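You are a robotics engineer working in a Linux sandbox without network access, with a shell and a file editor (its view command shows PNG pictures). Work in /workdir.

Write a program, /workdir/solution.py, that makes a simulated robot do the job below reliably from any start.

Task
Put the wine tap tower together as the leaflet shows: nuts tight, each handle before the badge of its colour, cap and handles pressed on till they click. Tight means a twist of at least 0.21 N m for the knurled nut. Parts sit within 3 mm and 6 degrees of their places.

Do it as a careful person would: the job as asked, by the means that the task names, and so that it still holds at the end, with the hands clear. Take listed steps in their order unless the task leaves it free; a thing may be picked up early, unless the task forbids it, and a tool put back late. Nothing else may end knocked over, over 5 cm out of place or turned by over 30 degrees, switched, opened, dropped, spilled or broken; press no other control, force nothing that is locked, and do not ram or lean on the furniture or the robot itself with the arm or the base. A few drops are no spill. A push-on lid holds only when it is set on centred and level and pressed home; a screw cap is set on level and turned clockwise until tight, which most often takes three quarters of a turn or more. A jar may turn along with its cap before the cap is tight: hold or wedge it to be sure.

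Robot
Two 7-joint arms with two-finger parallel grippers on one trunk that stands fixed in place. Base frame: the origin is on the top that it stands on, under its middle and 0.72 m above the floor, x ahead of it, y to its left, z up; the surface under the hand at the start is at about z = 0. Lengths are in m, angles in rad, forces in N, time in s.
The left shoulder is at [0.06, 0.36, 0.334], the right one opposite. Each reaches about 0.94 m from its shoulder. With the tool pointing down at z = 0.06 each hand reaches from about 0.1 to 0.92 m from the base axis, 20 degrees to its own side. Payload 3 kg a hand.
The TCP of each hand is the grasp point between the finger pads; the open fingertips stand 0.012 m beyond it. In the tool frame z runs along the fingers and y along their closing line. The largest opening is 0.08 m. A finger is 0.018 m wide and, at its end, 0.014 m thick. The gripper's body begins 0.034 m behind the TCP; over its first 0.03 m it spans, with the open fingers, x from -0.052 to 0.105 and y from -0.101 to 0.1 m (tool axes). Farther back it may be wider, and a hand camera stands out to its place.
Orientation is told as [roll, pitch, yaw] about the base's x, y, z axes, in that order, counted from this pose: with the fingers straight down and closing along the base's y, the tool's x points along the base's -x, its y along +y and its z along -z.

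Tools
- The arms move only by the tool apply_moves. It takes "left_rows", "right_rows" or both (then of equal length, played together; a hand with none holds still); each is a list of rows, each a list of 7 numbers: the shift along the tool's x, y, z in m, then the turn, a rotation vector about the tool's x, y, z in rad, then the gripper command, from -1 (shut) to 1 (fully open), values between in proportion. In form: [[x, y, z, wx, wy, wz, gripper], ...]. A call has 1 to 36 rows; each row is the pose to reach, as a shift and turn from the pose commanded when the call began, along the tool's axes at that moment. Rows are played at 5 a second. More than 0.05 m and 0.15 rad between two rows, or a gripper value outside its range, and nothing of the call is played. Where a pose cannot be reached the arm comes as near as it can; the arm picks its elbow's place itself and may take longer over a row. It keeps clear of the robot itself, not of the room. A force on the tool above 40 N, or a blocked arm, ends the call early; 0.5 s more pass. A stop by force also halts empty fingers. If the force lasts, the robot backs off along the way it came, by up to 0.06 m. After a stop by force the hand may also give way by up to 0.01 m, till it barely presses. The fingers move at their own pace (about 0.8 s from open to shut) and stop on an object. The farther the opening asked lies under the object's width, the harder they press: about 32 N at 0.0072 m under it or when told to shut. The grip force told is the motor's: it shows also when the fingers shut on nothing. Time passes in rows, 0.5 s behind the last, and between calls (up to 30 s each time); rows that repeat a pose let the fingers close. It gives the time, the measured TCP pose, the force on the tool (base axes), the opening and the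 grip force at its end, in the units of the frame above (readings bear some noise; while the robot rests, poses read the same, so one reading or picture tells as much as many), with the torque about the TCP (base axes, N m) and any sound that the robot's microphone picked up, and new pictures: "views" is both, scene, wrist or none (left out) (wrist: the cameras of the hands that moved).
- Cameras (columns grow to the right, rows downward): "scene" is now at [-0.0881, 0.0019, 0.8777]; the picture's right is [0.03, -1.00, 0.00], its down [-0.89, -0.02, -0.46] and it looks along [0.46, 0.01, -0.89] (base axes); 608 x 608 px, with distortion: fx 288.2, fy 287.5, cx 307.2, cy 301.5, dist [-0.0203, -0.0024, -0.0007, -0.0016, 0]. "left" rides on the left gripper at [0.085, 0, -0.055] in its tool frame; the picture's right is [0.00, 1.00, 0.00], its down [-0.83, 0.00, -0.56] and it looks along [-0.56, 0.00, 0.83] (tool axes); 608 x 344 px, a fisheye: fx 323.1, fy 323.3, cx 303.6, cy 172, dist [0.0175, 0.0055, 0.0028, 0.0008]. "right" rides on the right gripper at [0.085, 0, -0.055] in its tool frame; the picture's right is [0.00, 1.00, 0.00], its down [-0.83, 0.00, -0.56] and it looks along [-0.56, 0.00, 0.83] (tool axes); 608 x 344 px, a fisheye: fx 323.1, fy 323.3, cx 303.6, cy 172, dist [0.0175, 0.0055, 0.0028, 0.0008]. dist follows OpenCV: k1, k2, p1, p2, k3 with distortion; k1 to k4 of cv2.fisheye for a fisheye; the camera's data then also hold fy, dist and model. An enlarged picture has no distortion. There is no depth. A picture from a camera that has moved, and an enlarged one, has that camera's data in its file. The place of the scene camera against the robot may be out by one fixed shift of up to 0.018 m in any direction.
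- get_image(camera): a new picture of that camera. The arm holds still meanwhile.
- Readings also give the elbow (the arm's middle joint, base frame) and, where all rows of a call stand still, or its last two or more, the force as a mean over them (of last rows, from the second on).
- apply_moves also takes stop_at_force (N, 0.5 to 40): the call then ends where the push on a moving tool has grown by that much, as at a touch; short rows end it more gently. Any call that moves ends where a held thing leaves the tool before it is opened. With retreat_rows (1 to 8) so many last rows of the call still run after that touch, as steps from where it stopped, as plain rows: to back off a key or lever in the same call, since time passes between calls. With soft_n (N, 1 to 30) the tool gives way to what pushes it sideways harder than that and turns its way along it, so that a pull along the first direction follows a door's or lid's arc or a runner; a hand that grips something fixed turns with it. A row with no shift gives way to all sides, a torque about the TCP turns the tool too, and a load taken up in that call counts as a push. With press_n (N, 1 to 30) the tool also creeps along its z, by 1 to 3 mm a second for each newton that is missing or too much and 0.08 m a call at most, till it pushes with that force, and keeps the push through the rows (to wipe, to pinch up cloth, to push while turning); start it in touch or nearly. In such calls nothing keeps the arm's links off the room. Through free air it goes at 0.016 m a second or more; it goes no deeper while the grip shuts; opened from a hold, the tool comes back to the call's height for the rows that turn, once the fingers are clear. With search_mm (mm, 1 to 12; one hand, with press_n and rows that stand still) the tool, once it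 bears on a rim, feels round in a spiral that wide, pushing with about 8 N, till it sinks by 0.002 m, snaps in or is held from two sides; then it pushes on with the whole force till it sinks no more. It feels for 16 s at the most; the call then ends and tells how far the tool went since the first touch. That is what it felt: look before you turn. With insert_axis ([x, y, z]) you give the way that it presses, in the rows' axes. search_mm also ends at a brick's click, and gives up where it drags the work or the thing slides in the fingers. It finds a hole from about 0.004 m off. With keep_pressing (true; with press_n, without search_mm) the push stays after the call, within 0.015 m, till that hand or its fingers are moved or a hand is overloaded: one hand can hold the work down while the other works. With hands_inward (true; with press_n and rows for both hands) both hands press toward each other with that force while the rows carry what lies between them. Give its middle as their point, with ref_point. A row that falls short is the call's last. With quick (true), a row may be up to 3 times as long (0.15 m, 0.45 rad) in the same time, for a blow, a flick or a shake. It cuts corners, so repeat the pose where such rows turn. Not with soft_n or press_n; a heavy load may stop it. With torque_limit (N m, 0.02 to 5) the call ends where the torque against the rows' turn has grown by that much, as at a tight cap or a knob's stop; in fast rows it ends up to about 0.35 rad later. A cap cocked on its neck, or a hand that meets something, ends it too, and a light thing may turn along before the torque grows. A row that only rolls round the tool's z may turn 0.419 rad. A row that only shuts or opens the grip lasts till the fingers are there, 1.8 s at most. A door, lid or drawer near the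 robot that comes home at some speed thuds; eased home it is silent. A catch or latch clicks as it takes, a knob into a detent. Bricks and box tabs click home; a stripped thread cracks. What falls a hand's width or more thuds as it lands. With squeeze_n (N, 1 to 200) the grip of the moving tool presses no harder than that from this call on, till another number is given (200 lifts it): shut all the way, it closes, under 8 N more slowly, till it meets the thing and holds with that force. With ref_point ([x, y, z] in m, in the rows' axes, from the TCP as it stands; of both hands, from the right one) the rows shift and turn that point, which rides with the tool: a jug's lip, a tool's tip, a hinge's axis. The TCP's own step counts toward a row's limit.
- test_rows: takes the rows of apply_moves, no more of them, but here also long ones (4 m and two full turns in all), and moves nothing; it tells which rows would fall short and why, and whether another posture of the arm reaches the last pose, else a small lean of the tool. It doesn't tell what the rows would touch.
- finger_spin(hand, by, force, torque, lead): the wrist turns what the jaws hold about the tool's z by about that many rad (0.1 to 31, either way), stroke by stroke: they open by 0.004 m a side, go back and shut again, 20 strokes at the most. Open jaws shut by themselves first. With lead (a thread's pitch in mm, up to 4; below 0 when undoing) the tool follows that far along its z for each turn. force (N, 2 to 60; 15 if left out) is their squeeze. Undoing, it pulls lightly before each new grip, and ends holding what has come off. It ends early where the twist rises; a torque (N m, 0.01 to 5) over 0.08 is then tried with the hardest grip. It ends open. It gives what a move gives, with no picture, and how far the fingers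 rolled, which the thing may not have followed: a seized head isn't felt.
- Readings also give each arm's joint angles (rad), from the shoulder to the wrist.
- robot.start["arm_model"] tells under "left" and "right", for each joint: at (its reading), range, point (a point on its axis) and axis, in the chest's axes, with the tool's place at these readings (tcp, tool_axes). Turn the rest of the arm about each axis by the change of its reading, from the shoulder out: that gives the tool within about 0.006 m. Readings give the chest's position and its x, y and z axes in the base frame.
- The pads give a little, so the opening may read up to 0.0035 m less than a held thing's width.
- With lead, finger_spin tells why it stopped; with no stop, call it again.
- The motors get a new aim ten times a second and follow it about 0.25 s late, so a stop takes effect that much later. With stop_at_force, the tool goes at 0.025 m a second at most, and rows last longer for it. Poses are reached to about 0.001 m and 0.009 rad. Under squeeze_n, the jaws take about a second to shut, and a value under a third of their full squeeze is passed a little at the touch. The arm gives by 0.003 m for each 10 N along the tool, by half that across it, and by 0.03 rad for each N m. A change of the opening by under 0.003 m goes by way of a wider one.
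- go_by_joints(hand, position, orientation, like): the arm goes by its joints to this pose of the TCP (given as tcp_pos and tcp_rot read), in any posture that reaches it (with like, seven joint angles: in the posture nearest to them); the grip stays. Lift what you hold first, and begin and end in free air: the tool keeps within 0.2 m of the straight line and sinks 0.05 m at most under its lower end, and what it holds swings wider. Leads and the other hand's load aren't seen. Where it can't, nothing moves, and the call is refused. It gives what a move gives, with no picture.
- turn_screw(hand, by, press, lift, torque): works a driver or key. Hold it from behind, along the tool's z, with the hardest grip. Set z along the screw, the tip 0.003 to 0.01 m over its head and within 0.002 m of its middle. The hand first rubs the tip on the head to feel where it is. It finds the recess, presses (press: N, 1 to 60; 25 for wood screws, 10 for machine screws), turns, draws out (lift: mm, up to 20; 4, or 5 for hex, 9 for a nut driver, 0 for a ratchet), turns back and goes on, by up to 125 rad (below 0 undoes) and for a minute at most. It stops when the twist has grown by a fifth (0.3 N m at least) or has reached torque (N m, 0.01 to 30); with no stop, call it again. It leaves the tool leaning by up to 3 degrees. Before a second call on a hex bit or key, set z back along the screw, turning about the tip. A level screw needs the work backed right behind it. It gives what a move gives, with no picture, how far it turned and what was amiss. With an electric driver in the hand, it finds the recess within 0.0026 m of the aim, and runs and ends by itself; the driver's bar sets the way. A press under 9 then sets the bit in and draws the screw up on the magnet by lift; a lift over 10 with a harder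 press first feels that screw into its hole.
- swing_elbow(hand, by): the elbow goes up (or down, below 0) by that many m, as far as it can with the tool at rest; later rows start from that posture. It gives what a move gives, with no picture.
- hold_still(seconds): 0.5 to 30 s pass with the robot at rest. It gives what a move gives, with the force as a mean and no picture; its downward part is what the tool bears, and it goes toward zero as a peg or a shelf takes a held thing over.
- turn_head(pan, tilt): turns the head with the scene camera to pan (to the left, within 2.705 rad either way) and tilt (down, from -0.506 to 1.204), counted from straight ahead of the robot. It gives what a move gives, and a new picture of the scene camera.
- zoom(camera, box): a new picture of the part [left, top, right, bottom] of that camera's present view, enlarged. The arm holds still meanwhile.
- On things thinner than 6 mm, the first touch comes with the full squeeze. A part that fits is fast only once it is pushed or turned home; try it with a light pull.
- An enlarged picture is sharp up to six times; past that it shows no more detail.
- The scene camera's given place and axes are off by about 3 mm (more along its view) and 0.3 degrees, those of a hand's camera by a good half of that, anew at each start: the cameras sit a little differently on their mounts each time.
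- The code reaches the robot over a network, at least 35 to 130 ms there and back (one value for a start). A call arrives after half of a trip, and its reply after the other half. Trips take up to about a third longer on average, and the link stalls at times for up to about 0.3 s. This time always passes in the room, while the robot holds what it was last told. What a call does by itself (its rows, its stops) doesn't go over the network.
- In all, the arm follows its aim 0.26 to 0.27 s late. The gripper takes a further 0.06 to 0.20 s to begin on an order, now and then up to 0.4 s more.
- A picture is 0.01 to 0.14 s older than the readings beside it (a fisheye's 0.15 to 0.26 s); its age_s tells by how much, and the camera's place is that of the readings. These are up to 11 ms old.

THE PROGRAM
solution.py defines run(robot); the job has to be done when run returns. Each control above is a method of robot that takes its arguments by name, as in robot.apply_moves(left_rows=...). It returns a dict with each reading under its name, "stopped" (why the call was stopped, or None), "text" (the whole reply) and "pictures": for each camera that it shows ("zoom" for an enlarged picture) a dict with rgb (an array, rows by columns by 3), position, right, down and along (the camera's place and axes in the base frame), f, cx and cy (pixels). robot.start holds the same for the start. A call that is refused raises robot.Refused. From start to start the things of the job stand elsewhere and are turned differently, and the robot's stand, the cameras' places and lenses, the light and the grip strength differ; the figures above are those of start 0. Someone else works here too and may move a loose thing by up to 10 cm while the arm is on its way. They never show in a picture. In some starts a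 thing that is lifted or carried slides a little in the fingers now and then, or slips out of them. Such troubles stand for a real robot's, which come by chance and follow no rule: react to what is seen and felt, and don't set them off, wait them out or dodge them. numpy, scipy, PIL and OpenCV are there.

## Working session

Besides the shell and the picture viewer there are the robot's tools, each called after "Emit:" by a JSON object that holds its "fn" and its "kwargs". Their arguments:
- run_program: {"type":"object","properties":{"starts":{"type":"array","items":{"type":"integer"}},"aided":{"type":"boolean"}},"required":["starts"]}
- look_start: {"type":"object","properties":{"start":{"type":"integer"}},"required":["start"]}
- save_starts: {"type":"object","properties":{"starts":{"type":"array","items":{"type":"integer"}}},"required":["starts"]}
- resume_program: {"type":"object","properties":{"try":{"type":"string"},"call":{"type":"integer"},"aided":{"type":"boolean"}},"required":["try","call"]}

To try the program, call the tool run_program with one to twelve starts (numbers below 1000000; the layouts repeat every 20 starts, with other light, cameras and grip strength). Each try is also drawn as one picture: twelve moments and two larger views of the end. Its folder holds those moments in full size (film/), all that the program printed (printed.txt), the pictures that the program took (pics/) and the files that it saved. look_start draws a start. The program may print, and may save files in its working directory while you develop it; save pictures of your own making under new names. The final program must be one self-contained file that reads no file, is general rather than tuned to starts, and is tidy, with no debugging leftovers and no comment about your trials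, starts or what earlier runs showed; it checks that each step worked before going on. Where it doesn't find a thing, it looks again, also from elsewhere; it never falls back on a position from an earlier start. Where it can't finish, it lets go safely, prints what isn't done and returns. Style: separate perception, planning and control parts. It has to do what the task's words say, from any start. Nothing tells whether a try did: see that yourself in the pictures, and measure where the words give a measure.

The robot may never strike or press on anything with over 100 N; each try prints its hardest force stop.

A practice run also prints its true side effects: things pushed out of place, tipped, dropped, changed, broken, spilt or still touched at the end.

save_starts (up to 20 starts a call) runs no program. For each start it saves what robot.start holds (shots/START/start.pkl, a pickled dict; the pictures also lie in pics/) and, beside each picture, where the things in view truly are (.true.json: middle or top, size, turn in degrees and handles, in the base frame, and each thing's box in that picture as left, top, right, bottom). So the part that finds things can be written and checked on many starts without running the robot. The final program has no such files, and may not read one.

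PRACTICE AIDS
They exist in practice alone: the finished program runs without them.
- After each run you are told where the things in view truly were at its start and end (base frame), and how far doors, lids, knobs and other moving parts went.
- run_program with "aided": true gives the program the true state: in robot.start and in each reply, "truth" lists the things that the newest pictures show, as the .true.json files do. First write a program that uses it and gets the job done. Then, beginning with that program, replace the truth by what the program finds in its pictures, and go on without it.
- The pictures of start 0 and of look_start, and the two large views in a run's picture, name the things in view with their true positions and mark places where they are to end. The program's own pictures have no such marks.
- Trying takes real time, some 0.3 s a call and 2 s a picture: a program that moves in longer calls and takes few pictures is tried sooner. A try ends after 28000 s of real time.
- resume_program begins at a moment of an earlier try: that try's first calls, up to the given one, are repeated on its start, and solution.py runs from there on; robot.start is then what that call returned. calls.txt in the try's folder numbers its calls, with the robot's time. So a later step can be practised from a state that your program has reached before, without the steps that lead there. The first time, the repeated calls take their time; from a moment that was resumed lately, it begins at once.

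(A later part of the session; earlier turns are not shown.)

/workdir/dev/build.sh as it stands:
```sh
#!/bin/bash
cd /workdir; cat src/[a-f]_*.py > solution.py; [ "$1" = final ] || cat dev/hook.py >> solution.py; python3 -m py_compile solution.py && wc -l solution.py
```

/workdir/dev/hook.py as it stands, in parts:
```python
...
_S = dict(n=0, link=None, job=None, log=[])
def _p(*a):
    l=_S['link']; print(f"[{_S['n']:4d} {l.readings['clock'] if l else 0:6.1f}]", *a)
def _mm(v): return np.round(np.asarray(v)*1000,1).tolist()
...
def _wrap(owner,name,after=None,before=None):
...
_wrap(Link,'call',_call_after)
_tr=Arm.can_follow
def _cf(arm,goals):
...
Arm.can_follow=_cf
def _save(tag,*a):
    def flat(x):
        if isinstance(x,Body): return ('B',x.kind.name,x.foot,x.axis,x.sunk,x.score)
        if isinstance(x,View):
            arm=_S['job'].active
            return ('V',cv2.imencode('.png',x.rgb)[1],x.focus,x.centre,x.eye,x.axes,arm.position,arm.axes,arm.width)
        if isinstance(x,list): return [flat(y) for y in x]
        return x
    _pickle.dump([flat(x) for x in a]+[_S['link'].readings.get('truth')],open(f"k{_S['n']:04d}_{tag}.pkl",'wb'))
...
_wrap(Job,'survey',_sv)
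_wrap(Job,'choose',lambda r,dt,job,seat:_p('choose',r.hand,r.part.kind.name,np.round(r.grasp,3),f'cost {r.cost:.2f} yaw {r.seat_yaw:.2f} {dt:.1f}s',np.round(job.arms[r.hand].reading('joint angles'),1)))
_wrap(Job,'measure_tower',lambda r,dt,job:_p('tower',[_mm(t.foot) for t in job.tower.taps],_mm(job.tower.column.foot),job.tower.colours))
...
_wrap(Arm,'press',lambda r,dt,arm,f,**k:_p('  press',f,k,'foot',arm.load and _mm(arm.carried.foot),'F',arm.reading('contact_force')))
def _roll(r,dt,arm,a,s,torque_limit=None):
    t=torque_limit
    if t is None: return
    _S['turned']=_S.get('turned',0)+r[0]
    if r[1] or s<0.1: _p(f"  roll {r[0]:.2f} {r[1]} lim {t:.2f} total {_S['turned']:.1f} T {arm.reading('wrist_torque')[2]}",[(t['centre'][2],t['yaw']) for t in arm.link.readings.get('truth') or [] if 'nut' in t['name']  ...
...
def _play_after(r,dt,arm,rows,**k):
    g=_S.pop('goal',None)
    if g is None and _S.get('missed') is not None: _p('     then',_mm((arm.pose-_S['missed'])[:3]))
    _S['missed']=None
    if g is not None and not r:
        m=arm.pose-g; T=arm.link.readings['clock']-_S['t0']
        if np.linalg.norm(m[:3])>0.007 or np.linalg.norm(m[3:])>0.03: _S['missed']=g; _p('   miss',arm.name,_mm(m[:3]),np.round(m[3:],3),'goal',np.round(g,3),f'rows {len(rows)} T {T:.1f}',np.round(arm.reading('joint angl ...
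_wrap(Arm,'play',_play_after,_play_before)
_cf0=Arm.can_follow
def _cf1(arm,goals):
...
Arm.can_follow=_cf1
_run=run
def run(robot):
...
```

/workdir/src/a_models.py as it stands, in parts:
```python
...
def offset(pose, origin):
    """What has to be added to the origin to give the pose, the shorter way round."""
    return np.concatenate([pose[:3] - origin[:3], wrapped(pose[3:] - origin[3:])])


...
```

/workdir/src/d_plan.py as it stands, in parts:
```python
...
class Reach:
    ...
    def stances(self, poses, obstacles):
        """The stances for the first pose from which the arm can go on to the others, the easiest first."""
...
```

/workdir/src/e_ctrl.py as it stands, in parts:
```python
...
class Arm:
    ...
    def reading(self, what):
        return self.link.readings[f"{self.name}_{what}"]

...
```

```bash
cd /workdir && cat src/d_plan.py
```

```text
# ======================================================================================
# Planning
# ======================================================================================

def tube(start, end, radius, spacing=0.006):
    length = np.linalg.norm(end - start)
    profile = np.array([(0, 0), (radius, 0), (radius, length), (0, length)])
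    return start + skin(profile, spacing) @ frame_along(unit(end - start)).T


def ball(middle, radius):
    angles = np.linspace(0, math.pi, 9)
    return middle + skin(radius * np.stack([np.sin(angles), -np.cos(angles)], axis=1), 0.02)


def block(origin, axes, low, high, spacing=0.006):
    lines = [np.linspace(a, b, math.ceil((b - a) / spacing) + 1) for a, b in zip(low, high)]
    return origin + grid(*lines) @ axes.T


class World:
    """What is known of the room: the points of all fixed things, the loose parts and the mounted ones."""

    GIVE = 0.003        # flat supports count as this much lower, since the fingertips must come close to them

    def __init__(self, reaches, head):
        self.robot = [tube(reach.shoulder * [1, 1, 0], reach.shoulder, 0.085, 0.015) for reach in reaches.values()]
        self.robot.append(tube(np.zeros(3), head + 0.08 * UP, 0.06, 0.02))
        self.shoulders = {hand: ball(reach.shoulder, 0.125) for hand, reach in reaches.items()}
        self.resting = {hand: reach.skin_at_rest() for hand, reach in reaches.items()}
        self.tower, self.holders, self.loose, self.mounted = [], [], [], []

    def set_tower(self, tower):
        axes, self.tower = tower.axes, []
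        back, left = axes[:, 0], axes[:, 1]
        for tap in tower.taps:
            rim = tap.foot
            self.tower += [tube(rim - 0.015 * UP, rim, 0.011, 0.004), tube(rim - 0.05 * UP, rim - 0.012 * UP, 0.015),
                           tube(rim - 0.027 * UP, rim - 0.027 * UP + 0.07 * back, 0.016),
                           block(rim, axes, (-0.041, -0.008, -0.078), (-0.024, 0.008, -0.035)),
                           block(rim, axes, (-0.030, -0.008, -0.050), (-0.010, 0.008, -0.028)),
                           block(rim, axes, (0.052, -0.037, -0.012), (0.060, 0.037, 0.025))]
        top = tower.column.foot
        base, bar = top * [1, 1, 0], top - 0.054 * UP
        self.tower += [tube(base, top, 0.038, 0.008), tube(bar - 0.176 * left, bar + 0.176 * left, 0.034, 0.008),
                       tube(base, base + 0.005 * UP, 0.056, 0.008),
                       block(base, axes, (-0.222, -0.182, 0.018 - self.GIVE), (-0.060, 0.182, 0.018 - self.GIVE), 0.008)]

    def add_holders(self, tower):
        """The trays, which are where the parts stand in them. Behind the levers the leaflet leans back on its stand."""
        standing = [part for part in self.loose if part.tilt < 0.1]
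        levers = [part.foot * [1, 1, 0] for part in standing if part.kind is LEVER]
        handles = [part.foot * [1, 1, 0] for part in standing if part.kind.shape is HANDLE_SHAPE]
        plate = TRAY_HEIGHT - self.GIVE
        axes = row_axes(levers, tower.axes)
        for spot in levers:
            peg = spot - 0.080 * axes[:, 0]
            self.holders += [block(spot, axes, (-0.104, -0.026, plate), (0.024, 0.026, plate)),
                             block(spot, axes, (-0.015, -0.026, 0.016), (0.015, 0.026, 0.022), 0.005),
                             tube(peg + TRAY_HEIGHT * UP, peg + (0.016 - self.GIVE / 2) * UP, 0.0078, 0.003),
                             tube(peg + 0.016 * UP, peg + 0.024 * UP, 0.004, 0.003)]
        if levers:
            slope = turn(0.53 * axes[:, 1]) @ axes
            self.holders.append(block(np.mean(levers, axis=0) + 0.036 * axes[:, 0], slope, (0, -0.2, 0), (0, 0.3, 0.3), 0.012))
        axes = row_axes(handles, tower.axes)
        for spot in handles:
            self.holders += [block(spot, axes, (-0.104, -0.026, plate), (0.124, 0.026, plate)),
                             tube(spot + TRAY_HEIGHT * UP, spot + 0.022 * UP, 0.012, 0.004)]
        self.holders += [tube(part.foot, part.foot + 0.009 * UP, 0.041) for part in standing if part.kind is CAP]

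    def obstacles(self, hand=None, without=None):
        """All points but those of one body; if they are for a hand, also its own shoulder and the other arm at rest."""
        bodies = [body.place(body.kind.shape.skin) for body in self.loose + self.mounted if body is not without]
        arms = [self.shoulders[name] if name == hand else self.resting[name] for name in self.resting if hand]
        return cKDTree(np.concatenate(self.robot + self.tower + self.holders + bodies + arms))


def row_axes(spots, usual):
    """Back, left and up of a row of holders."""
    if len(spots) < 2:
        return usual
    left = np.linalg.svd(np.array(spots) - np.mean(spots, axis=0))[2][0]
    left = left * np.sign(left @ usual[:, 1])
    return np.stack([np.cross(left, UP), left, UP], axis=1)


def to_hand(body, position, axes):
    return replace(body, foot=(body.foot - position) @ axes, axis=body.axis @ axes, sunk=0.0)


def from_hand(load, position, axes):
    return replace(load, foot=position + axes @ load.foot, axis=axes @ load.axis)


def placing_pose(load, foot, yaw, axis=UP):
    """The pose of the hand in which its load has its foot there and lies along that axis."""
    lean = math.atan2(load.axis[0], -load.axis[2])
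    pose = np.array([0, 0, 0, yaw, lean + math.atan2(axis[0] * math.cos(yaw) + axis[1] * math.sin(yaw), axis[2])])
    return shifted(pose, foot - tool_axes(pose) @ load.foot)


def between(start, end, step, angle=0.13):
    """Poses from start (left out) to end, no farther apart than that."""
    change = offset(end, start)
    count = max(1, math.ceil(np.linalg.norm(change[:3]) / step), math.ceil(np.linalg.norm(change[3:]) / angle))
    return list(np.linspace(start, start + change, count + 1)[1:])


AMPLE = 0.04            # more room than this is not measured
BENCH = 0.605           # the arms keep within this of the robot's middle, as a wall may stand beside the bench
YAWS = span(3.0, 0.2)
CORNERS = grid([0, 1], [0, 1], [0, 1])[:, None]


def hand_room(position, axes, opening, obstacles, load=None):
    """The least distance of the hand and its load from the obstacles, the table and the sides of the bench."""
    low, high = hand_blocks(opening)
    corners = low + CORNERS * (high - low)
    corners = position + np.concatenate([corners, corners * [1, -1, 1]]) @ axes.T
    gap = min(AMPLE, corners[..., 2].min() + World.GIVE, BENCH - np.abs(corners[..., 1]).max())
    local = (obstacles.data - position) @ axes
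    local = local[(np.abs(local[:, 1]) < 0.146) & (np.abs(local[:, 0] - 0.02) < 0.13) & (np.abs(local[:, 2] + 0.035) < 0.155)]
    if not len(local):
        return gap
    if load is not None:
        heights = (local - load.middle) @ load.axis
        radii = np.linalg.norm(local - load.middle - heights[:, None] * load.axis, axis=1)
        gap = min(gap, np.hypot(np.maximum(np.abs(heights) - load.kind.shape.height / 2, 0),
                                np.maximum(radii - load.kind.shape.radius, 0)).min())
    local[:, 1] = np.abs(local[:, 1])
    outside = np.maximum(np.maximum(low[:, None] - local, local - high[:, None]), 0)
    return min(gap, math.sqrt(np.einsum("bnk,bnk->bn", outside, outside).min()))


def room_at(poses, opening, obstacles):
    return min(hand_room(pose[:3], tool_axes(pose), opening, obstacles) for pose in poses)


@dataclass(eq=False)
class Stance:
    """A pose of the hand with the joint angles in which the arm takes it, and how ill they suit the arm."""
    pose: np.ndarray
    joints: np.ndarray
    strain: float = 0.0


class Reach:
    """The build of one arm. Each joint turns the axis of the joint before it into that of the joint after it."""

    UPPER_ARM, FOREARM, ELBOW, WRIST, HAND = 0.316, 0.384, 0.0825, 0.088, 0.207
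    SWINGS = span(1.2, 0.075)       # of the wrist round the hand's axis, from the side that faces the shoulder
    RADII = np.array([0.062, 0.062, 0.063, 0.06, 0.05, 0.047, 0.06, 0.056, 0.054, 0.05, 0.05])

    def __init__(self, model, chest):
        self.shoulder = np.array(model["point"][1]) + chest
        self.limits = np.array(model["range"])
        self.mirror = math.copysign(1, model["axis"][0][2])
        self.senses = np.where(np.arange(7) % 2, 1, self.mirror)
        self.rest = self.unswung(np.array([*(self.shoulder + [0.42, 0, 0.46]), 0.0, -0.7]))

    def postures(self, pose):
        """The joint angles for a pose, one row for each swing; not numbers where there are none."""
        _, across, along = tool_axes(pose).T
        end = pose[:3] - self.HAND * along
        wrist = swung(unit(np.cross(along, self.shoulder - end)), along, self.SWINGS[:, None])
        aside = np.cross(wrist, along)
        back = self.shoulder - end - self.WRIST * aside
        stretch, back = np.sqrt(dot(back, back)), unit(back)

        def splay(bone, other):
            """The angle between a bone and the line from shoulder to wrist."""
            cosine = (stretch ** 2 + bone ** 2 - other ** 2) / (2 * stretch * math.hypot(bone, self.ELBOW))
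            return np.arccos(cosine) + math.atan2(self.ELBOW, bone)

        with np.errstate(invalid="ignore"):
            up, out = -dot(back, along), dot(back, aside)
            bend = np.arctan2(out, up) - np.arccos(np.cos(splay(self.FOREARM, self.UPPER_ARM)) / np.hypot(up, out))
            forearm = swung(along, wrist, -bend)
            elbow = unit(np.cross(forearm, back))
            upper_arm = swung(-back, elbow, -splay(self.UPPER_ARM, self.FOREARM))
        shoulder = unit(np.cross(UP, upper_arm) + 1e-6 * elbow)
        shoulder *= np.sign(dot(shoulder, elbow))
        axes = np.stack(np.broadcast_arrays([0, 1, 0], UP, shoulder, upper_arm, elbow, forearm, wrist, along, across), axis=1)
        before, own, after = axes[:, :-2], axes[:, 1:-1], axes[:, 2:]
        angles = np.arctan2(dot(np.cross(before, after), own), dot(before, after))[..., 0] * self.senses
        middle = self.limits.mean(axis=1)
        return middle + wrapped(angles - middle)

    def unswung(self, pose):
        return Stance(pose, self.postures(pose)[len(self.SWINGS) // 2])

    def build(self, joints):
        """For each row of joint angles: the tool's place, its axes, and the middles of balls that cover the arm."""
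        axes = [np.array([0.0, 1.0, 0.0]), UP]
        for angle in (joints * self.senses).T:
            axes.append(swung(axes[-2], axes[-1], angle[:, None]))
        upper_arm, elbow_axis, forearm, wrist_axis, along, across = axes[3:]
        elbow = self.shoulder + self.UPPER_ARM * upper_arm + self.ELBOW * np.cross(elbow_axis, upper_arm)
        wrist = elbow + self.FOREARM * forearm - self.ELBOW * np.cross(elbow_axis, forearm)
        end = wrist - self.WRIST * np.cross(wrist_axis, along)
        bulge = self.mirror * wrist_axis
        balls = [elbow + 0.055 * elbow_axis, elbow - 0.055 * elbow_axis, wrist - 0.30 * forearm, wrist - 0.22 * forearm,
                 wrist - 0.16 * forearm + 0.06 * bulge, wrist - 0.08 * forearm + 0.08 * bulge, wrist + 0.07 * bulge, wrist,
                 end, end - 0.04 * along, end + 0.06 * along]
        return end + self.HAND * along, np.stack([np.cross(across, along), across, along], axis=-1), np.stack(balls, axis=1)

    def skin_at_rest(self):
        """Points all over shoulder, arm and hand, with some margin."""
        position, axes, balls = (each[0] for each in self.build(self.rest.joints[None]))
        return np.concatenate([tube(self.shoulder - [0, 0.135, 0], self.shoulder + [0, 0.135, 0], 0.065, 0.015),
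                               tube(self.shoulder, balls[:2].mean(axis=0), 0.08, 0.02), *map(ball, balls, self.RADII + 0.02),
                               block(position, axes, (-0.07, -0.12, -0.15), (0.125, 0.12, 0.025), 0.025)])

    def arm_room(self, balls, obstacles):
        gaps = np.minimum(balls[..., 2], BENCH - np.abs(balls[..., 1]))
        gaps = np.minimum(gaps, obstacles.query(balls, distance_upper_bound=AMPLE + self.RADII.max())[0])
        return np.minimum((gaps - self.RADII).min(axis=1), AMPLE)

    def slack(self, joints):
        return np.minimum(joints - self.limits[:, 0], self.limits[:, 1] - joints).min(axis=-1)

    def stances(self, poses, obstacles):
        """The stances for the first pose from which the arm can go on to the others, the easiest first."""
        postures = np.array([self.postures(pose) for pose in poses])
        slack = self.slack(postures).min(axis=0)
        swings, postures, slack = self.SWINGS[slack > 0.04], postures[:, slack > 0.04], slack[slack > 0.04]
        if not len(swings):
            return []
        room = np.min([self.arm_room(self.build(joints)[2], obstacles) for joints in postures], axis=0)
        strains = (0.4 * np.abs(swings) + 0.15 * np.abs(postures[0, :, 2]) + 3 * np.maximum(0.16 - slack, 0)
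                   + 25 * np.maximum(0.025 - room, 0))
        return [Stance(poses[0], postures[0, index], strains[index]) for index in np.argsort(strains) if room[index] > 0.005]

    def stance_like(self, pose, other):
        """The stance for a pose that differs least from the other one, or None."""
        postures = self.postures(pose)
        postures = postures[self.slack(postures) > 0.04]
        return Stance(pose, postures[np.linalg.norm(postures - other.joints, axis=1).argmin()]) if len(postures) else None


class Router:
    """Finds a way aside, up, across and down, on each leg of which all joints turn evenly."""

    LEAST_HEIGHT = 0.17     # of the hand on its way across: over any part that stands on the table
    ASIDE = [np.zeros(5)] + [np.array([*(distance * heading), 0, pitch]) for distance, pitch in ((0, 0.3), (0.035, 0), (0.07, 0), (0.07, 0.3))
                             for heading in headings(8 if distance else 1, math.pi / 2)]

    def __init__(self, reach, opening, obstacles, load=None):
        self.reach, self.opening, self.obstacles, self.load = reach, opening, obstacles, load
        self.known, self.ends = {}, []

    def rooms(self, joints):
        """The tool's place and the room round arm, hand and load, for each row of joint angles in turn."""
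        for angles, position, axes, balls in zip(joints, *self.reach.build(joints)):
            key = angles.round(4).tobytes()
                self.known[key] = min(self.reach.arm_room(balls[None], self.obstacles)[0],
                                      hand_room(position, axes, self.opening, self.obstacles, self.load))
            yield position, self.known[key]

    def free(self, start, end, margin):
        """Whether a leg keeps that margin; near the ends of the way it need only be no worse off than they are."""
        count = math.ceil(max(np.linalg.norm(end.pose[:3] - start.pose[:3]) / 0.012, np.abs(end.joints - start.joints).max() / 0.06))
        floor = min(start.pose[2], end.pose[2]) - 0.035
        for position, room in self.rooms(np.linspace(start.joints, end.joints, count + 1)[1:]):
            near_ends = min(there - 0.0015 + 0.15 * np.linalg.norm(position - place) for place, there in self.ends)
            if position[2] < floor or room < min(margin, max(near_ends, 1e-4 if self.ends[0][1] > 0.001 else near_ends)):
                return False
        return True

    def climb(self, end, height, margin):
        if end.pose[2] >= height:
            return [end]
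        for shift in self.ASIDE:
            way = [end]
            for pose in [end.pose + shift] * bool(shift.any()) + [shifted(end.pose + shift, (height - end.pose[2]) * UP)]:
                way.append(self.reach.stance_like(pose, way[-1]))
                if way[-1] is None or not self.free(*way[-2:], margin):
                    break
            else:
                return way
        return None

    def route(self, start, goal):
        """The stances that lead from start (left out) to goal, or None."""
        self.ends = list(self.rooms(np.array([start.joints, goal.joints])))
        if self.ends[1][1] <= 0:
            return None
        for margin in (0.02, 0.012, 0.006):
            for height in np.arange(np.clip(min(start.pose[2], goal.pose[2]), self.LEAST_HEIGHT, 0.45), 0.5, 0.04):
                up = self.climb(start, height, margin)
                down = up and self.climb(goal, height, margin)
                if down and self.free(up[-1], down[-1], margin):
                    return up[1:] + down[::-1]
        return None


@dataclass
class Seat:
    """Where a part belongs: the place of its foot, the middle of the rim or tip that it meets first, and how deep it is hidden."""
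    kind: Kind
    foot: np.ndarray
    mouth: np.ndarray
    sunk: float = 0.0

    @property
    def body(self):
        return Body(self.kind, self.foot, sunk=self.sunk)

    def way_in(self, load, yaw):
        """Poses of the hand with its load well over the mouth, close over it, just past it, and home."""
        feet = self.mouth + 0.028 * UP, self.mouth + 0.005 * UP, self.mouth - (self.kind.bore + 0.003) * UP, self.foot
        return [placing_pose(load, foot, yaw) for foot in feet]

    def holds(self, part):
        return part.foot[2] > self.foot[2] - 0.005 and level_gap(part.foot, self.foot) < 0.01


@dataclass
class Grasp:
    """How a hand takes a part: at that pose, coming from the one above it."""
    part: Body
    pose: np.ndarray
    above: np.ndarray
    cost: float
    hand: str = ""

    @property
    def load(self):
        return to_hand(self.part, self.pose[:3], tool_axes(self.pose))

    def resembles(self, other):
        change = offset(self.pose, other.pose)
        return self.hand == other.hand and np.linalg.norm(change[:3]) < 0.015 and np.linalg.norm(change[3:] * [1, 2]) < 0.5


def opening_for(kind):
    return kind.grip_width + (0.0075 if kind in (WASHER, NUT) else 0.011)


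def grasp_pose(part, yaw, pitch):
    """The pads go round the part's grip, but their tips stay above what it rests on."""
    pose = np.array([*part.at(part.kind.grip_height), yaw, pitch])
    pose[:3] -= 0.002 * tool_axes(pose)[:, 2]
    tips = pose[2] - 0.012 * math.cos(pitch) - 0.009 * abs(math.sin(pitch))
    pose[2] += max(0.0, lowest(part) + 0.001 - tips)
    return pose


def grasps(part, obstacles):
    """The ways in which a hand has room to take the part."""
    opening, top = opening_for(part.kind), part.place(part.kind.shape.skin)[:, 2].max()
    heading = math.atan2(part.axis[1], part.axis[0])
    yaws = YAWS if part.tilt < 0.1 else wrapped(heading + (np.array([[0], [math.pi]]) + span(0.3, 0.1)).ravel())
    for yaw, pitch in grid(yaws, np.arange(-4, 8) / 10):
        pose = grasp_pose(part, yaw, pitch)
        grasp = Grasp(part, pose, shifted(pose, max(0.036, top + 0.026 - pose[2]) * UP), 0.0)
        axis = grasp.load.axis
        lean, skew = math.atan2(axis[0], -axis[2]), abs(axis[1])
        if skew < 0.16 and abs(lean) < 1.25 and room_at([pose], opening, obstacles) > 0.0008:
            room = room_at([pose, *between(pose, grasp.above, 0.012)], opening, obstacles)
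            grasp.cost = (abs(lean - 0.15) + 0.3 * abs(pitch) + 0.15 * abs(yaw) + 4 * skew + 250 * max(0.0, 0.004 - room)
                          + 40 * max(0.0, 0.010 - room))
            if room > 0.0008:
                yield grasp


def easiest_first(options, reaches, world):
    """The grasps that their arms can reach, each with its stance. An arm's strain is only worked out where it may matter."""
    obstacles = {hand: world.obstacles(hand) for hand in reaches}
    queue = [(option.cost, index, None) for index, option in enumerate(options)]
    heapq.heapify(queue)
    while queue:
        cost, index, stance = heapq.heappop(queue)
        option = options[index]
        if stance is not None:
            yield option, stance
        else:
            for stance in reaches[option.hand].stances([option.above, option.pose], obstacles[option.hand])[:1]:
                heapq.heappush(queue, (cost + stance.strain, index, stance))


def seat_stances(load, seat, reach, obstacles, near):
    """The stances over the seat from which the hand can put its load in and let go; the best first, and yaws near that one."""
    options = []
    for yaw in [near, *YAWS]:
        way = seat.way_in(load, yaw)
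        room = room_at(way, opening_for(seat.kind), obstacles)
        for stance in reach.stances([way[0], way[-1]], obstacles)[:1] if room > 0.0008 else ():
            options.append((stance.strain + 0.1 * abs(wrapped(yaw - near)) + 0.1 * abs(yaw) + 100 * max(0.0, 0.008 - room), stance))
    return [stance for _, stance in sorted(options, key=lambda option: option[0])]


def stroke_range(place, opening, reach, obstacles):
    """The yaw from which the upright hand is free to turn clockwise farthest there, and how far."""
    roll = reach.unswung(np.array([*place, 0.0, 0.0])).joints[6]
    sweeps, run = [], []
    for angle in np.arange(reach.limits[6, 0] + 0.3, reach.limits[6, 1] - 0.3, 0.1)[::int(reach.mirror)]:
        yaw = wrapped(reach.mirror * (roll - angle))
        free = room_at([np.array([*place, yaw, 0.0])], opening, obstacles) > 0.004
        run = [*run[-29:], yaw] if free else []
        if len(run) > 5:
            sweeps.append((len(run), -abs(run[len(run) // 2]), run[0]))
    if not sweeps:
        raise Trouble("there is no room to turn the nut")
    length, _, first = max(sweeps)
    return first, 0.1 * (length - 1)


def vantages(target, obstacles, mount):
    """Poses from which the hand's camera looks down on the target."""
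    for distance, height in ((0.05, 0.41), (0.12, 0.41), (0.2, 0.38)):
        for heading in headings(8, math.pi / 2)[[2, 6, 0, 4, 1, 7, 3, 5]]:
            eye = target * [1, 1, 0] + distance * heading + height * UP
            pose = np.array([0, 0, 0, 0, 0.47 + math.atan2(eye[0] - target[0], height)])
            pose[:3] = eye - tool_axes(pose) @ mount
            sight = np.linspace(eye, target + 0.25 * (eye - target), 30)
            if room_at([pose], 0.08, obstacles) > 0.02 and obstacles.query(sight)[0].min() > 0.012:
                yield pose
```

```bash
cd /workdir && cat src/e_ctrl.py
```

```text
# ======================================================================================
# Control
# ======================================================================================

class Dropped(Exception):
    """A part has left the fingers."""

    def __init__(self, part):
        super().__init__(f"the {part.kind.name} slipped out of the fingers")
        self.part = part


class Link:
    """Calls the robot, and keeps its latest readings and what it has heard."""

    def __init__(self, robot):
        self.robot, self.readings, self.sounds = robot, dict(robot.start), []

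    def call(self, name, **arguments):
        try:
            reply = getattr(self.robot, name)(**arguments)
        except self.robot.Refused as refusal:
            raise Trouble(f"{name} was refused: {refusal}") from refusal
        self.readings.update(reply)
        self.sounds += [line for line in reply.get("text", "").splitlines() if line.startswith("heard")]
        return reply


class Arm:
    """One arm with its gripper. load is the part that it holds, in the tool's axes."""

    SHUT = 0.0
    DOWNWARD = np.diag([-1.0, 1.0, -1.0])       # the tool's axes from which the robot counts its turns

    def __init__(self, link, name):
        self.link, self.name = link, name
        start = link.robot.start
        self.reach = Reach(start["arm_model"][name], np.array(start["chest position"]))
        self.opening, self.load = self.width, None

    def reading(self, what):
        return self.link.readings[f"{self.name}_{what}"]

    @property
    def position(self):
        return np.array(self.reading("tcp_pos"))

    @property
    def axes(self):
        return Rotation.from_euler("xyz", self.reading("tcp_rot")).as_matrix() @ self.DOWNWARD

    @property
    def pose(self):
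        axes = self.axes
        return np.array([*self.position, math.atan2(-axes[0, 1], axes[1, 1]), math.atan2(axes[2, 0], -axes[2, 2])])

    @property
    def stance(self):
        return Stance(self.pose, np.array(self.reading("joint angles")))

    @property
    def width(self):
        return self.reading("width")

    @property
    def carried(self):
        return from_hand(self.load, self.position, self.axes)

    def order(self, name, **arguments):
        """One call that moves this arm. Returns why it was stopped, if it was."""
        stopped = self.link.call(name, **arguments)["stopped"] or ""
        if "left the tool" in stopped:
            self.link.call("hold_still", seconds=1.5)
        if self.load is not None and self.width < self.load.kind.grip_width / 2:
            lost, self.load = self.carried, None
            raise Dropped(lost)
        return stopped

    def go_by_joints(self, stance):
        angles = Rotation.from_matrix(tool_axes(stance.pose) @ self.DOWNWARD).as_euler("xyz")
        return self.order("go_by_joints", hand=self.name, position=stance.pose[:3].tolist(), orientation=angles.tolist(),
                          like=stance.joints.tolist())

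    def travel(self, route):
        """Goes from stance to stance. If the arm meets something, it backs off to the last of them."""
        for stance in route:
            before = self.stance
            stopped = self.go_by_joints(stance)
            if "left the tool" in stopped:
                stopped = self.go_by_joints(stance)
            if stopped or np.linalg.norm(self.position - stance.pose[:3]) > 0.01:
                self.go_by_joints(before)
                raise Trouble(f"the {self.name} arm did not get through: {stopped or 'it fell short'}")

    def rows(self, poses):
        position, axes = self.position, self.axes
        turns = Rotation.from_matrix([axes.T @ tool_axes(pose) for pose in poses]).as_rotvec()
        return [[*((pose[:3] - position) @ axes).tolist(), *vector.tolist(), self.grip_command()] for pose, vector in zip(poses, turns)]

    def grip_command(self):
        return float(np.clip(self.opening / 0.04 - 1, -1, 1))

    def play(self, rows, **options):
        return self.order("apply_moves", **{f"{self.name}_rows": rows}, views="none", **options)

    def hold(self, count=1, **options):
        return self.play([[0.0] * 6 + [self.grip_command()]] * count, **options)

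    def set_fingers(self, opening, **options):
        if opening != self.opening or options:
            self.opening = opening
            self.hold(**options)

    def move(self, goal):
        """Goes a short, straight way through free air."""
        stopped = self.play(self.rows(between(self.pose, goal, 0.012)))
        if np.linalg.norm(self.position - goal[:3]) > 0.012:
            raise Trouble(f"the {self.name} hand did not get through: {stopped or 'it fell short'}")

    def settle(self, pose, tolerance=0.0005):
        """Comes to a nearby pose as exactly as the joints allow."""
        for _ in range(5):
            miss = offset(self.pose, pose)
            if math.hypot(*miss[:2]) < tolerance and abs(miss[2]) < 2 * tolerance and np.abs(miss[3:]).max() < 0.012:
                return
            self.move(pose)

    def feel(self, goals, step=0.003, force=3.0):
        """Creeps through the poses until the tool meets something. Returns whether it did."""
        poses = [pose for a, b in zip([self.pose, *goals], goals) for pose in between(a, b, step)]
        return any(self.play(self.rows(poses[first:first + 36]), stop_at_force=force) for first in range(0, len(poses), 36))

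    def press(self, force, **options):
        self.hold(4, press_n=force, insert_axis=(-UP @ self.axes).tolist(), **options)

    def can_reach(self, goal):
        reply = self.link.call("test_rows", **{f"{self.name}_rows": self.rows(between(self.pose, goal, 0.012))})
        return "would fall short" not in reply["text"]

    def roll(self, angle, step, **options):
        """Turns the upright tool clockwise, following a thread. Returns how far, and whether the twist stopped it."""
        halfway = self.pose[3] - angle / 2
        angles = np.linspace(0, angle, math.ceil(abs(angle) / step) + 1)[1:].tolist()
        stopped = self.play([[0.0, 0.0, THREAD_LEAD * turned / (2 * math.pi), 0.0, 0.0, turned, self.grip_command()] for turned in angles],
                            **options)
        return angle / 2 + wrapped(halfway - self.pose[3]), "torque" in stopped
```

```bash
cd /workdir && cat src/f_job.py
```

```text
# ======================================================================================
# The job
# ======================================================================================

class Job:
    ATTEMPTS = 6
    TIGHT = 0.32        # N m, half as much again as is asked

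    def __init__(self, robot):
        self.link = Link(robot)
        self.arms = {name: Arm(self.link, name) for name in ("left", "right")}
        self.cameras = Cameras(self.link, self.arms)
        self.reaches = {hand: arm.reach for hand, arm in self.arms.items()}
        self.world = World(self.reaches, np.array(robot.start["pictures"]["scene"]["position"]))
        self.tower, self.active = None, None
        self.levers = {}        # by the number of the tap
        self.hints = []         # places where something was lost
        self.failures = []      # grasps that did not work

    # ---------------------------------------------------------------- getting about

    def reach_any(self, arm, stances):
        """Brings the arm into the first of these stances to which it finds a way. Returns whether there was one."""
        router = Router(arm.reach, max(arm.opening, arm.width), self.world.obstacles(arm.name), arm.load)
        for stance in stances:
            route = router.route(arm.stance, stance)
            try:
                if route:
                    arm.travel(route)
                    return True
            except Trouble as trouble:
                print(f"  {trouble}")
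        return False

    def reach(self, arm, *poses):
        """Brings the hand to the first pose, in a stance that suits the others as well."""
        return self.reach_any(arm, arm.reach.stances(poses, self.world.obstacles(arm.name))[:6:2])

    def go(self, arm, *poses):
        if not self.reach(arm, *poses):
            raise Trouble(f"there is no free way for the {arm.name} hand")

    def rest(self, arm):
        if np.abs(arm.pose - arm.reach.rest.pose).max() > 0.02:
            self.go(arm, arm.reach.rest.pose)

    def use(self, hand):
        """That hand's arm, with the other one out of its way."""
        for arm in self.arms.values():
            if arm.name != hand:
                self.rest(arm)
        self.active = self.arms[hand]
        return self.active

    def nearest_hand(self, place):
        return min(self.arms, key=lambda hand: level_gap(self.arms[hand].reach.shoulder, place))

    def look(self, arm, target, radius, known=()):
        arm.hold(2)
        return self.cameras.view(arm.name, target, radius, known)

    def look_at(self, arm, body, margin):
        """A close picture of a part."""
        shape = body.kind.shape
        stems = [lever for lever in self.levers.values() if body.kind in (WASHER, NUT) and level_gap(lever.foot, body.foot) < 0.01]
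        return self.look(arm, body.at((body.sunk + shape.height) / 2), margin + math.hypot(shape.radius, 0.4 * shape.height), stems)

    # ---------------------------------------------------------------- getting to know the room

    def find_tower(self):
        for pan in (0.0, 0.5, -0.5):
            self.cameras.turn_head(pan, 1.1)
            for ahead, aside in ((0.4, 0.0), (0.4, 0.2), (0.4, -0.2), (0.6, 0.0)):
                tower = find_tower(self.cameras.view("scene", turn(pan * UP) @ [ahead, aside, TAP_HEIGHT], 0.27))
                if tower:
                    return tower
        raise Trouble("the tower is not to be seen")

    def calibrate_on(self, tap):
        """Looks at a tap from several sides with the nearer hand. Corrects that hand's camera, and returns the tap."""
        arm = self.use(self.nearest_hand(tap.foot))
        side = math.copysign(1, arm.reach.shoulder[1])
        self.go(arm, np.array([*(tap.foot + 0.14 * UP), 0.0, 0.45]))
        views = [self.look(arm, tap.foot, 0.045)]
        rims = sweep(views[0], tap, 0.6)
        if not rims:
            raise Trouble(f"the {arm.name} hand's camera does not find the tap")
        tap = rims[0]
        for yaw, pitch, height in ((0.0, 0.6, 0.075), (0.0, 0.1, 0.06), (0.8, 0.0, 0.075), (-1.2, 0.25, 0.08), (-2.5, 0.0, 0.075)):
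            if self.reach(arm, np.array([*(tap.foot + height * UP), yaw * side, pitch])):
                views.append(self.look(arm, tap.foot, 0.02))
        self.cameras.errors[arm.name], tap = calibrate(views, tap, [0.002] * 3 + [0.003] * 3, [0.02, 0.02, FIXED])
        return tap

    def measure_rim(self, rim):
        arm = self.use(self.nearest_hand(rim.foot))
        for height, yaw in ((0.09, 0.0), (0.13, 0.5)):
            self.go(arm, np.array([*(rim.foot + height * UP), yaw, 0.4]))
            view = self.look(arm, rim.foot, rim.kind.shape.radius + 0.015)
            start = best_shift(rim, [view], grid(span(0.008, 0.0005), span(0.008, 0.0005), [0]), 0.0005)
            fit = refine(start, [view], [0.002, 0.002, FIXED, FIXED, FIXED, FIXED])
            if fit.score > 0.6:
                return fit
        raise Trouble(f"a {rim.kind.name} is not where the others say")

    def measure_tower(self):
        for arm in self.arms.values():
            self.rest(arm)
        rough = self.find_tower()
        self.world.set_tower(rough)
        first, last = self.calibrate_on(rough.taps[0]), self.calibrate_on(rough.taps[-1])
        taps = [replace(first, foot=foot) for foot in np.linspace(first.foot, last.foot, 4)]
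        tower = replace(rough, taps=taps)
        middle = (first.foot + last.foot) / 2 + tower.axes @ [COLUMN_SETBACK, 0, COLUMN_HEIGHT - TAP_HEIGHT]
        tower.column = replace(rough.column, foot=middle)
        self.world.set_tower(tower)
        tower.taps[1:3] = [self.measure_rim(tap) for tap in taps[1:3]]
        tower.column = self.measure_rim(tower.column)
        self.world.set_tower(tower)
        self.tower = tower

    def overview(self, kinds, fallen):
        """Where the head's camera sees what may be parts of these kinds, the likeliest first."""
        for arm in self.arms.values():
            self.rest(arm)
        spots = grid([-0.1], [0.34, -0.34, 0.0], [0]) if not fallen else grid([-0.2, 0.05], [0.17, -0.17, 0.5, -0.5], [0])
        found = []
        for spot in self.tower.column.foot * [1, 1, 0] + spots @ self.tower.axes.T:
            found += candidates(self.cameras.view("scene", spot, 0.2), kinds, fallen, 0.55)
        return apart(found)

    def survey(self, spot, fallen=()):
        """Looks at the parts round a spot from two places. fallen: the kinds that may also lie on their sides."""
        arm = self.use(self.nearest_hand(spot))
        spot, views = spot * [1, 1, 0] + 0.02 * UP, []
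        fallen = {*fallen, *(part.kind for part in self.world.loose if part.tilt > 0.8)}
        for pose in vantages(spot, self.world.obstacles(), self.cameras.lenses[arm.name][1]):
            if (not views or np.linalg.norm(pose[:3] - arm.position) > 0.06) and self.reach(arm, pose):
                arm.set_fingers(0.08)
                views.append(self.look(arm, spot, 0.17))
            if len(views) == 2:
                break
        else:
            return

        def covered(part):
            return part.middle[2] < 0.1 and all(view.shows(view.pixel(part.middle), 1.3 * part.kind.shape.radius * view.scale(part.middle))
                                                for view in views)

        found = find_parts(views, [kind for kind in KINDS if kind not in fallen], False) + find_parts(views, fallen, True)
        self.world.loose = apart([part for part in found if covered(part)] + [part for part in self.world.loose if not covered(part)])

    def take_stock(self):
        sightings = [body.middle for body in self.overview(KINDS, False) if body.score > 0.72]
        while sightings:
            group = [place for place in sightings if level_gap(place, sightings[0]) < 0.25]
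            spot = (np.min(group, axis=0) + np.max(group, axis=0)) / 2
            self.survey(spot)
            sightings = [place for place in sightings[1:] if level_gap(place, spot) > 0.125]
        self.world.add_holders(self.tower)

    def loose(self, kind):
        return [part for part in self.world.loose if part.kind is kind]

    def search(self, kind):
        """Looks for a part of this kind: where one was lost, and then all over the table."""
        def spots():
            while self.hints:
                yield self.hints.pop()
            yield from (body.middle for body in self.overview([kind], True)[:5])
            yield from self.tower.column.foot + grid([-0.15, -0.3], [0.1, -0.1, 0.32, -0.32], [0]) @ self.tower.axes.T

        for spot in spots():
            self.survey(spot, [kind])
            if self.loose(kind):
                return
        raise Trouble(f"no {kind.name} is to be found")

    # ---------------------------------------------------------------- moving one part

    def choose(self, seat):
        """The best grasp with which to bring some part of the right kind to the seat."""
        options = []
        for part in list(filter(seat.holds, self.loose(seat.kind))) or self.loose(seat.kind):
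            for grasp in grasps(part, self.world.obstacles(without=part)):
                for hand, arm in self.arms.items():
                    option = replace(grasp, hand=hand)
                    option.cost += (2 * level_gap(part.middle, arm.reach.shoulder) + level_gap(part.middle, seat.foot)
                                    + 4 * max(0.0, 0.85 - part.score) + 2 * sum(map(option.resembles, self.failures)))
                    options.append(option)
        for grasp, stance in islice(easiest_first(options, self.reaches, self.world), 30):
            reach, others = self.reaches[grasp.hand], self.world.obstacles(grasp.hand, without=grasp.part)
            empty = Router(reach, opening_for(seat.kind), self.world.obstacles(grasp.hand))
            laden = Router(reach, seat.kind.grip_width, others, grasp.load)
            ends = seat_stances(grasp.load, seat, reach, others, grasp.pose[3])[:2]
            if any(laden.route(stance, end) for end in ends) and empty.route(self.arms[grasp.hand].stance, stance):
                return grasp
        raise Trouble(f"no hand can bring a {seat.kind.name} to its place")

    def confirm(self, arm, part):
        """The part as the hand sees it from just above, provided that the plan for it still holds."""
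        seen = find_again(part, self.look_at(arm, part, 0.012))
        self.world.loose.remove(part)
        if seen is None:
            self.hints.append(part.middle)
            raise Trouble(f"the {part.kind.name} is no longer where it was")
        if np.linalg.norm((seen.middle - part.middle) * [1, 1, 0.6]) > 0.003 or seen.axis @ part.axis < 0.96:
            self.world.loose.append(seen)
            raise Trouble(f"the {part.kind.name} lies otherwise than it seemed to")
        return seen

    def pick(self, arm, grasp):
        kind = grasp.part.kind
        arm.set_fingers(opening_for(kind))
        self.go(arm, grasp.above, grasp.pose)
        if not arm.can_reach(grasp.pose):
            raise Trouble(f"the {arm.name} arm cannot come down to the {kind.name}")
        part = self.confirm(arm, grasp.part)
        self.hints.append(part.middle)
        pose = grasp_pose(part, *grasp.pose[3:])
        above = pose + grasp.above - grasp.pose
        arm.settle(above)
        if arm.feel([pose], step=0.004):
            if arm.position[2] > pose[2] + 0.0025:
                arm.move(above)
                raise Trouble(f"the fingers met something on their way round the {kind.name}")
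            pose[2] = arm.position[2] + 0.001
        arm.settle(pose)
        load = to_hand(part, arm.position, arm.axes)
        arm.set_fingers(Arm.SHUT, squeeze_n=200)
        if abs(arm.width - kind.grip_width) > 0.003:
            arm.set_fingers(opening_for(kind))
            arm.move(above)
            raise Trouble(f"the fingers did not close on the {kind.name}")
        axis = unit(load.axis * [1, 0, 1])
        arm.load = replace(load, foot=load.at(kind.grip_height) * [1, 0, 1] - kind.grip_height * axis, axis=axis)
        if arm.feel([above], step=0.005, force=15):
            raise Trouble(f"the {kind.name} is stuck")
        self.hints.pop()

    def check_load(self, arm, bias):
        """Sees how the part sits in the fingers now. Returns how far that moves its foot."""
        view = self.look_at(arm, arm.carried, 0.014)
        seen = find_in_hand(arm.carried, view, arm.position, arm.axes, bias)
        moved = np.linalg.norm(seen.foot - arm.carried.foot)
        if seen.score < (0.25 if moved < 0.002 else 0.4):
            raise Trouble(f"the {seen.kind.name} sits badly in the fingers")
        arm.load = to_hand(seen, arm.position, arm.axes)
        return moved

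    def insert(self, arm, seat, bias):
        """Lowers the load into the seat. Returns whether it got home; if not, it is drawn out again."""
        for _ in range(3):
            if not self.reach_any(arm, seat_stances(arm.load, seat, arm.reach, self.world.obstacles(arm.name), arm.pose[3])[:4]):
                raise Trouble(f"there is no way to bring the {seat.kind.name} over its place")
            if self.check_load(arm, bias) < 0.004:
                break
        waiting, close, entered, home = seat.way_in(arm.load, arm.pose[3])
        beyond = shifted(home, -0.005 * UP)
        self.link.sounds.clear()
        arm.settle(waiting)
        if not arm.feel([close], step=0.005):
            arm.settle(close)
            arm.feel([entered, beyond], step=0.0025)

        def short():
            return arm.position[2] - home[2] > (0.005 if seat.kind.clicks else 0.002) and not self.clicked()

        for reach in (3, 5):
            if short():
                before = arm.position[2]
                arm.press(4, search_mm=reach)
                if before - arm.position[2] > 0.0015 and short():
                    arm.feel([beyond], step=0.0025)
        if not short() and (not seat.kind.clicks or self.click_home(arm)):
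            return True
        arm.feel([shifted(arm.pose, (waiting[2] - arm.position[2]) * UP)], step=0.005, force=15)
        return False

    def clicked(self):
        return any("snap" in sound or "click" in sound for sound in self.link.sounds)

    def click_home(self, arm):
        for force in (12, 20, 28):
            arm.press(force)
            if self.clicked():
                return True
        return False

    def let_go(self, arm):
        kind, arm.load = arm.load.kind, None
        arm.set_fingers(opening_for(kind))
        arm.move(shifted(arm.pose, 0.05 * UP))

    def put_back(self, arm, grasp):
        """Sets the load down as it was found."""
        part = grasp.part
        low = placing_pose(arm.load, part.foot, grasp.pose[3], part.axis)
        self.go(arm, shifted(low, 0.04 * UP), low)
        arm.settle(shifted(low, 0.04 * UP))
        arm.feel([shifted(low, -0.01 * UP)])
        self.let_go(arm)

    def deliver(self, seat):
        """Takes a part to the seat. Returns the place where it was let go or lost."""
        while self.hints and self.loose(seat.kind):
            self.survey(self.hints.pop(), [seat.kind])
        if not self.loose(seat.kind):
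            self.search(seat.kind)
        grasp = self.choose(seat)
        arm = self.use(grasp.hand)
        self.failures.append(grasp)
        try:
            try:
                self.pick(arm, grasp)
                if not any(self.insert(arm, seat, bias) for bias in (0.07, 0.0, 0.0)):
                    raise Trouble(f"the {seat.kind.name} does not go home")
            except Trouble as trouble:
                if arm.load is None:
                    raise
                print(f"  {trouble}")
                self.put_back(arm, grasp)
                return grasp.part.middle
        except Dropped as drop:
            print(f"  {drop}")
            arm.set_fingers(opening_for(seat.kind))
            self.link.call("hold_still", seconds=3)
            return drop.part.middle
        self.failures.pop()
        self.let_go(arm)
        return seat.foot

    def inspect(self, body):
        """The part at or over that place on the tower, looked for from several sides; None if it is not there."""
        arm, seen = self.active, None
        for yaw in (None, 0.0, 0.9, -0.9):
            if yaw is not None and not self.reach(arm, np.array([*(body.tip + 0.06 * UP), yaw, 0.25])):
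                continue
            view = self.look_at(arm, body, 0.018)
            fit = find_mounted(body, view)
            if fit.score > SEEN and view.coloured(fit) > 0.2:
                if in_place(fit, body):
                    return fit
                seen = fit if fit.foot[2] > body.foot[2] else seen
        return seen

    def mount(self, seat):
        """Brings a part to its seat, trying again after mishaps. Returns it as it then sits."""
        for _ in range(self.ATTEMPTS):
            try:
                self.link.sounds.clear()
                place = self.deliver(seat)
                seen = self.inspect(seat.body) if level_gap(place, seat.foot) < 0.03 else None
                if seen is None:
                    self.hints.append(place)
                elif in_place(seen, seat.body) and (self.clicked() or not seat.kind.clicks):
                    self.world.mounted.append(seen)
                    return seen
                else:
                    self.world.loose.append(seen)
                print(f"  the {seat.kind.name} is not in its place")
            except Trouble as trouble:
                print(f"  {trouble}")
                if self.active.load is not None:
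                    raise
        raise Trouble(f"the {seat.kind.name} could not be put on")

    # ---------------------------------------------------------------- screwing

    def tighten(self, nut):
        """Screws a nut down in strokes with a light grip, then draws it tight with the full one."""
        arm = self.active
        others, opening = self.world.obstacles(without=nut), opening_for(NUT)
        down = nut.moved(-THREAD_LENGTH * UP)
        first, stroke = stroke_range(down.tip, opening + 0.002, arm.reach, others)

        def grip(height, force):
            arm.set_fingers(opening)
            back = wrapped(first - arm.pose[3] - stroke / 2) + stroke / 2
            if back > 0.1:
                arm.roll(-back, 0.4)
            arm.settle(np.array([*nut.foot[:2], height, first, 0.0]), 0.0007)
            arm.set_fingers(Arm.SHUT, squeeze_n=force)
            if abs(arm.width - NUT.grip_width) > 0.003:
                raise Trouble("the nut is not between the fingers")

        self.go(arm, *(np.array([*(nut.tip + rise * UP), yaw, 0.0]) for rise, yaw in ((0.04, first), (0, first), (0, first - stroke))))
        turned, proofs = 0.0, 0
        while turned < 40 and proofs < 2:
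            height = max(nut.tip[2] - THREAD_LEAD * turned / (2 * math.pi), down.tip[2])
            if not proofs:
                grip(height, 10)
                angle, stiff = arm.roll(stroke, 0.2, torque_limit=0.11)
                turned += angle
                if not stiff and turned < 23:
                    continue
            grip(height, 200)
            angle, stiff = arm.roll(0.6, 0.02, torque_limit=self.TIGHT + float(np.clip(arm.reading("wrist_torque")[2], 0, 0.08)))
            turned += angle
            proofs = proofs + 1 if stiff else 0
        arm.set_fingers(opening)
        arm.move(shifted(arm.pose, 0.05 * UP))
        seen = self.inspect(down)
        if proofs < 2 or seen is None or not in_place(seen, down):
            raise Trouble("the nut does not screw down tight")
        self.world.mounted[self.world.mounted.index(nut)] = seen

    # ---------------------------------------------------------------- the leaflet's steps

    def on_tap(self, kind, number):
        rim = self.tower.taps[number].foot
        if kind is LEVER:
            return Seat(kind, rim + kind.seat * UP, rim, -kind.seat - 0.001)
        return Seat(kind, rim + kind.seat * UP, self.levers[number].tip)

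    def fit_cap(self):
        rim = self.tower.column.foot
        self.mount(Seat(CAP, rim + CAP.seat * UP, rim, CAP.sunk))

    def fit_lever(self, number):
        self.levers[number] = self.mount(self.on_tap(LEVER, number))

    def fit_washer(self, number):
        self.mount(self.on_tap(WASHER, number))

    def fit_nut(self, number):
        seat = self.on_tap(NUT, number)
        nut = self.mount(seat)
        nut.foot, nut.axis = seat.foot, UP
        self.tighten(nut)

    def fit_handle(self, number):
        self.mount(self.on_tap(HANDLES[self.tower.colours[number]], number))

    def steps(self):
        """Each step with its name and the number of its tap."""
        yield "the cap", None, self.fit_cap
        parts = (("lever", self.fit_lever), ("washer", self.fit_washer), ("nut", self.fit_nut))
        for fits, numbers in ((parts, (0,)), (parts, (1, 2, 3)), ((("handle", self.fit_handle),), (0, 1, 2, 3))):
            for name, fit in fits:
                for number in numbers:
                    yield f"the {name} of tap {number + 1}", number, lambda fit=fit, number=number: fit(number)

    def run(self):
        self.measure_tower()
        self.take_stock()
        for name, number, fit in self.steps():
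            fit()
            print(f"done: {name}")
        for arm in self.arms.values():
            self.rest(arm)


def run(robot):
    Job(robot).run()
```

```bash
cd /workdir && python3 - <<'E'
s=open('dev/hook.py').read()
a=s.index("_tr=Arm.can_follow"); b=s.index("def _save")
s=s[:a]+s[b:]
a=s.index("_cf0=Arm.can_follow"); b=s.index("_run=run")
s=s[:a]+'''_wrap(Arm,'can_reach',lambda r,dt,*a:_S.pop('goal',None))
def _gbj(r,dt,arm,st):
    j=np.array(arm.reading('joint angles'))
    if r or np.abs(j-st.joints).max()>0.25: _p('   gbj',arm.name,r,np.round(st.pose,3),np.round(st.joints,2),np.round(j,2))
_wrap(Arm,'go_by_joints',_gbj)
def _ra(r,dt,job,arm,stances):
    if not r or dt>5: _p('   reach_any',arm.name,r,len(stances),f'{dt:.1f}s',stances and np.round(stances[0].pose,3))
_wrap(Job,'reach_any',_ra)
'''+s[b:]
s=s.replace("r.part.kind.name,np.round(r.grasp,3),f'cost {r.cost:.2f} yaw {r.seat_yaw:.2f} {dt:.1f}s',np.round(job.arms[r.hand].reading('joint angles'),1))","r.part.kind.name,np.round(r.pose,3),f'cost {r.cost:.2f} {dt:.1f}s')")
s=s.replace("_mm((arm.pose-_S['missed'])[:3])","_mm(offset(arm.pose,_S['missed'])[:3])").replace("m=arm.pose-g;","m=offset(arm.pose,g);")
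s=s.replace("def _roll(r,dt,arm,a,s,torque_limit=None):","def _roll(r,dt,arm,a,s,torque_limit=None):")
open('dev/hook.py','w').write(s)
E
bash dev/build.sh; grep -n "can_follow" dev/hook.py
```

```text
1839 solution.py
```

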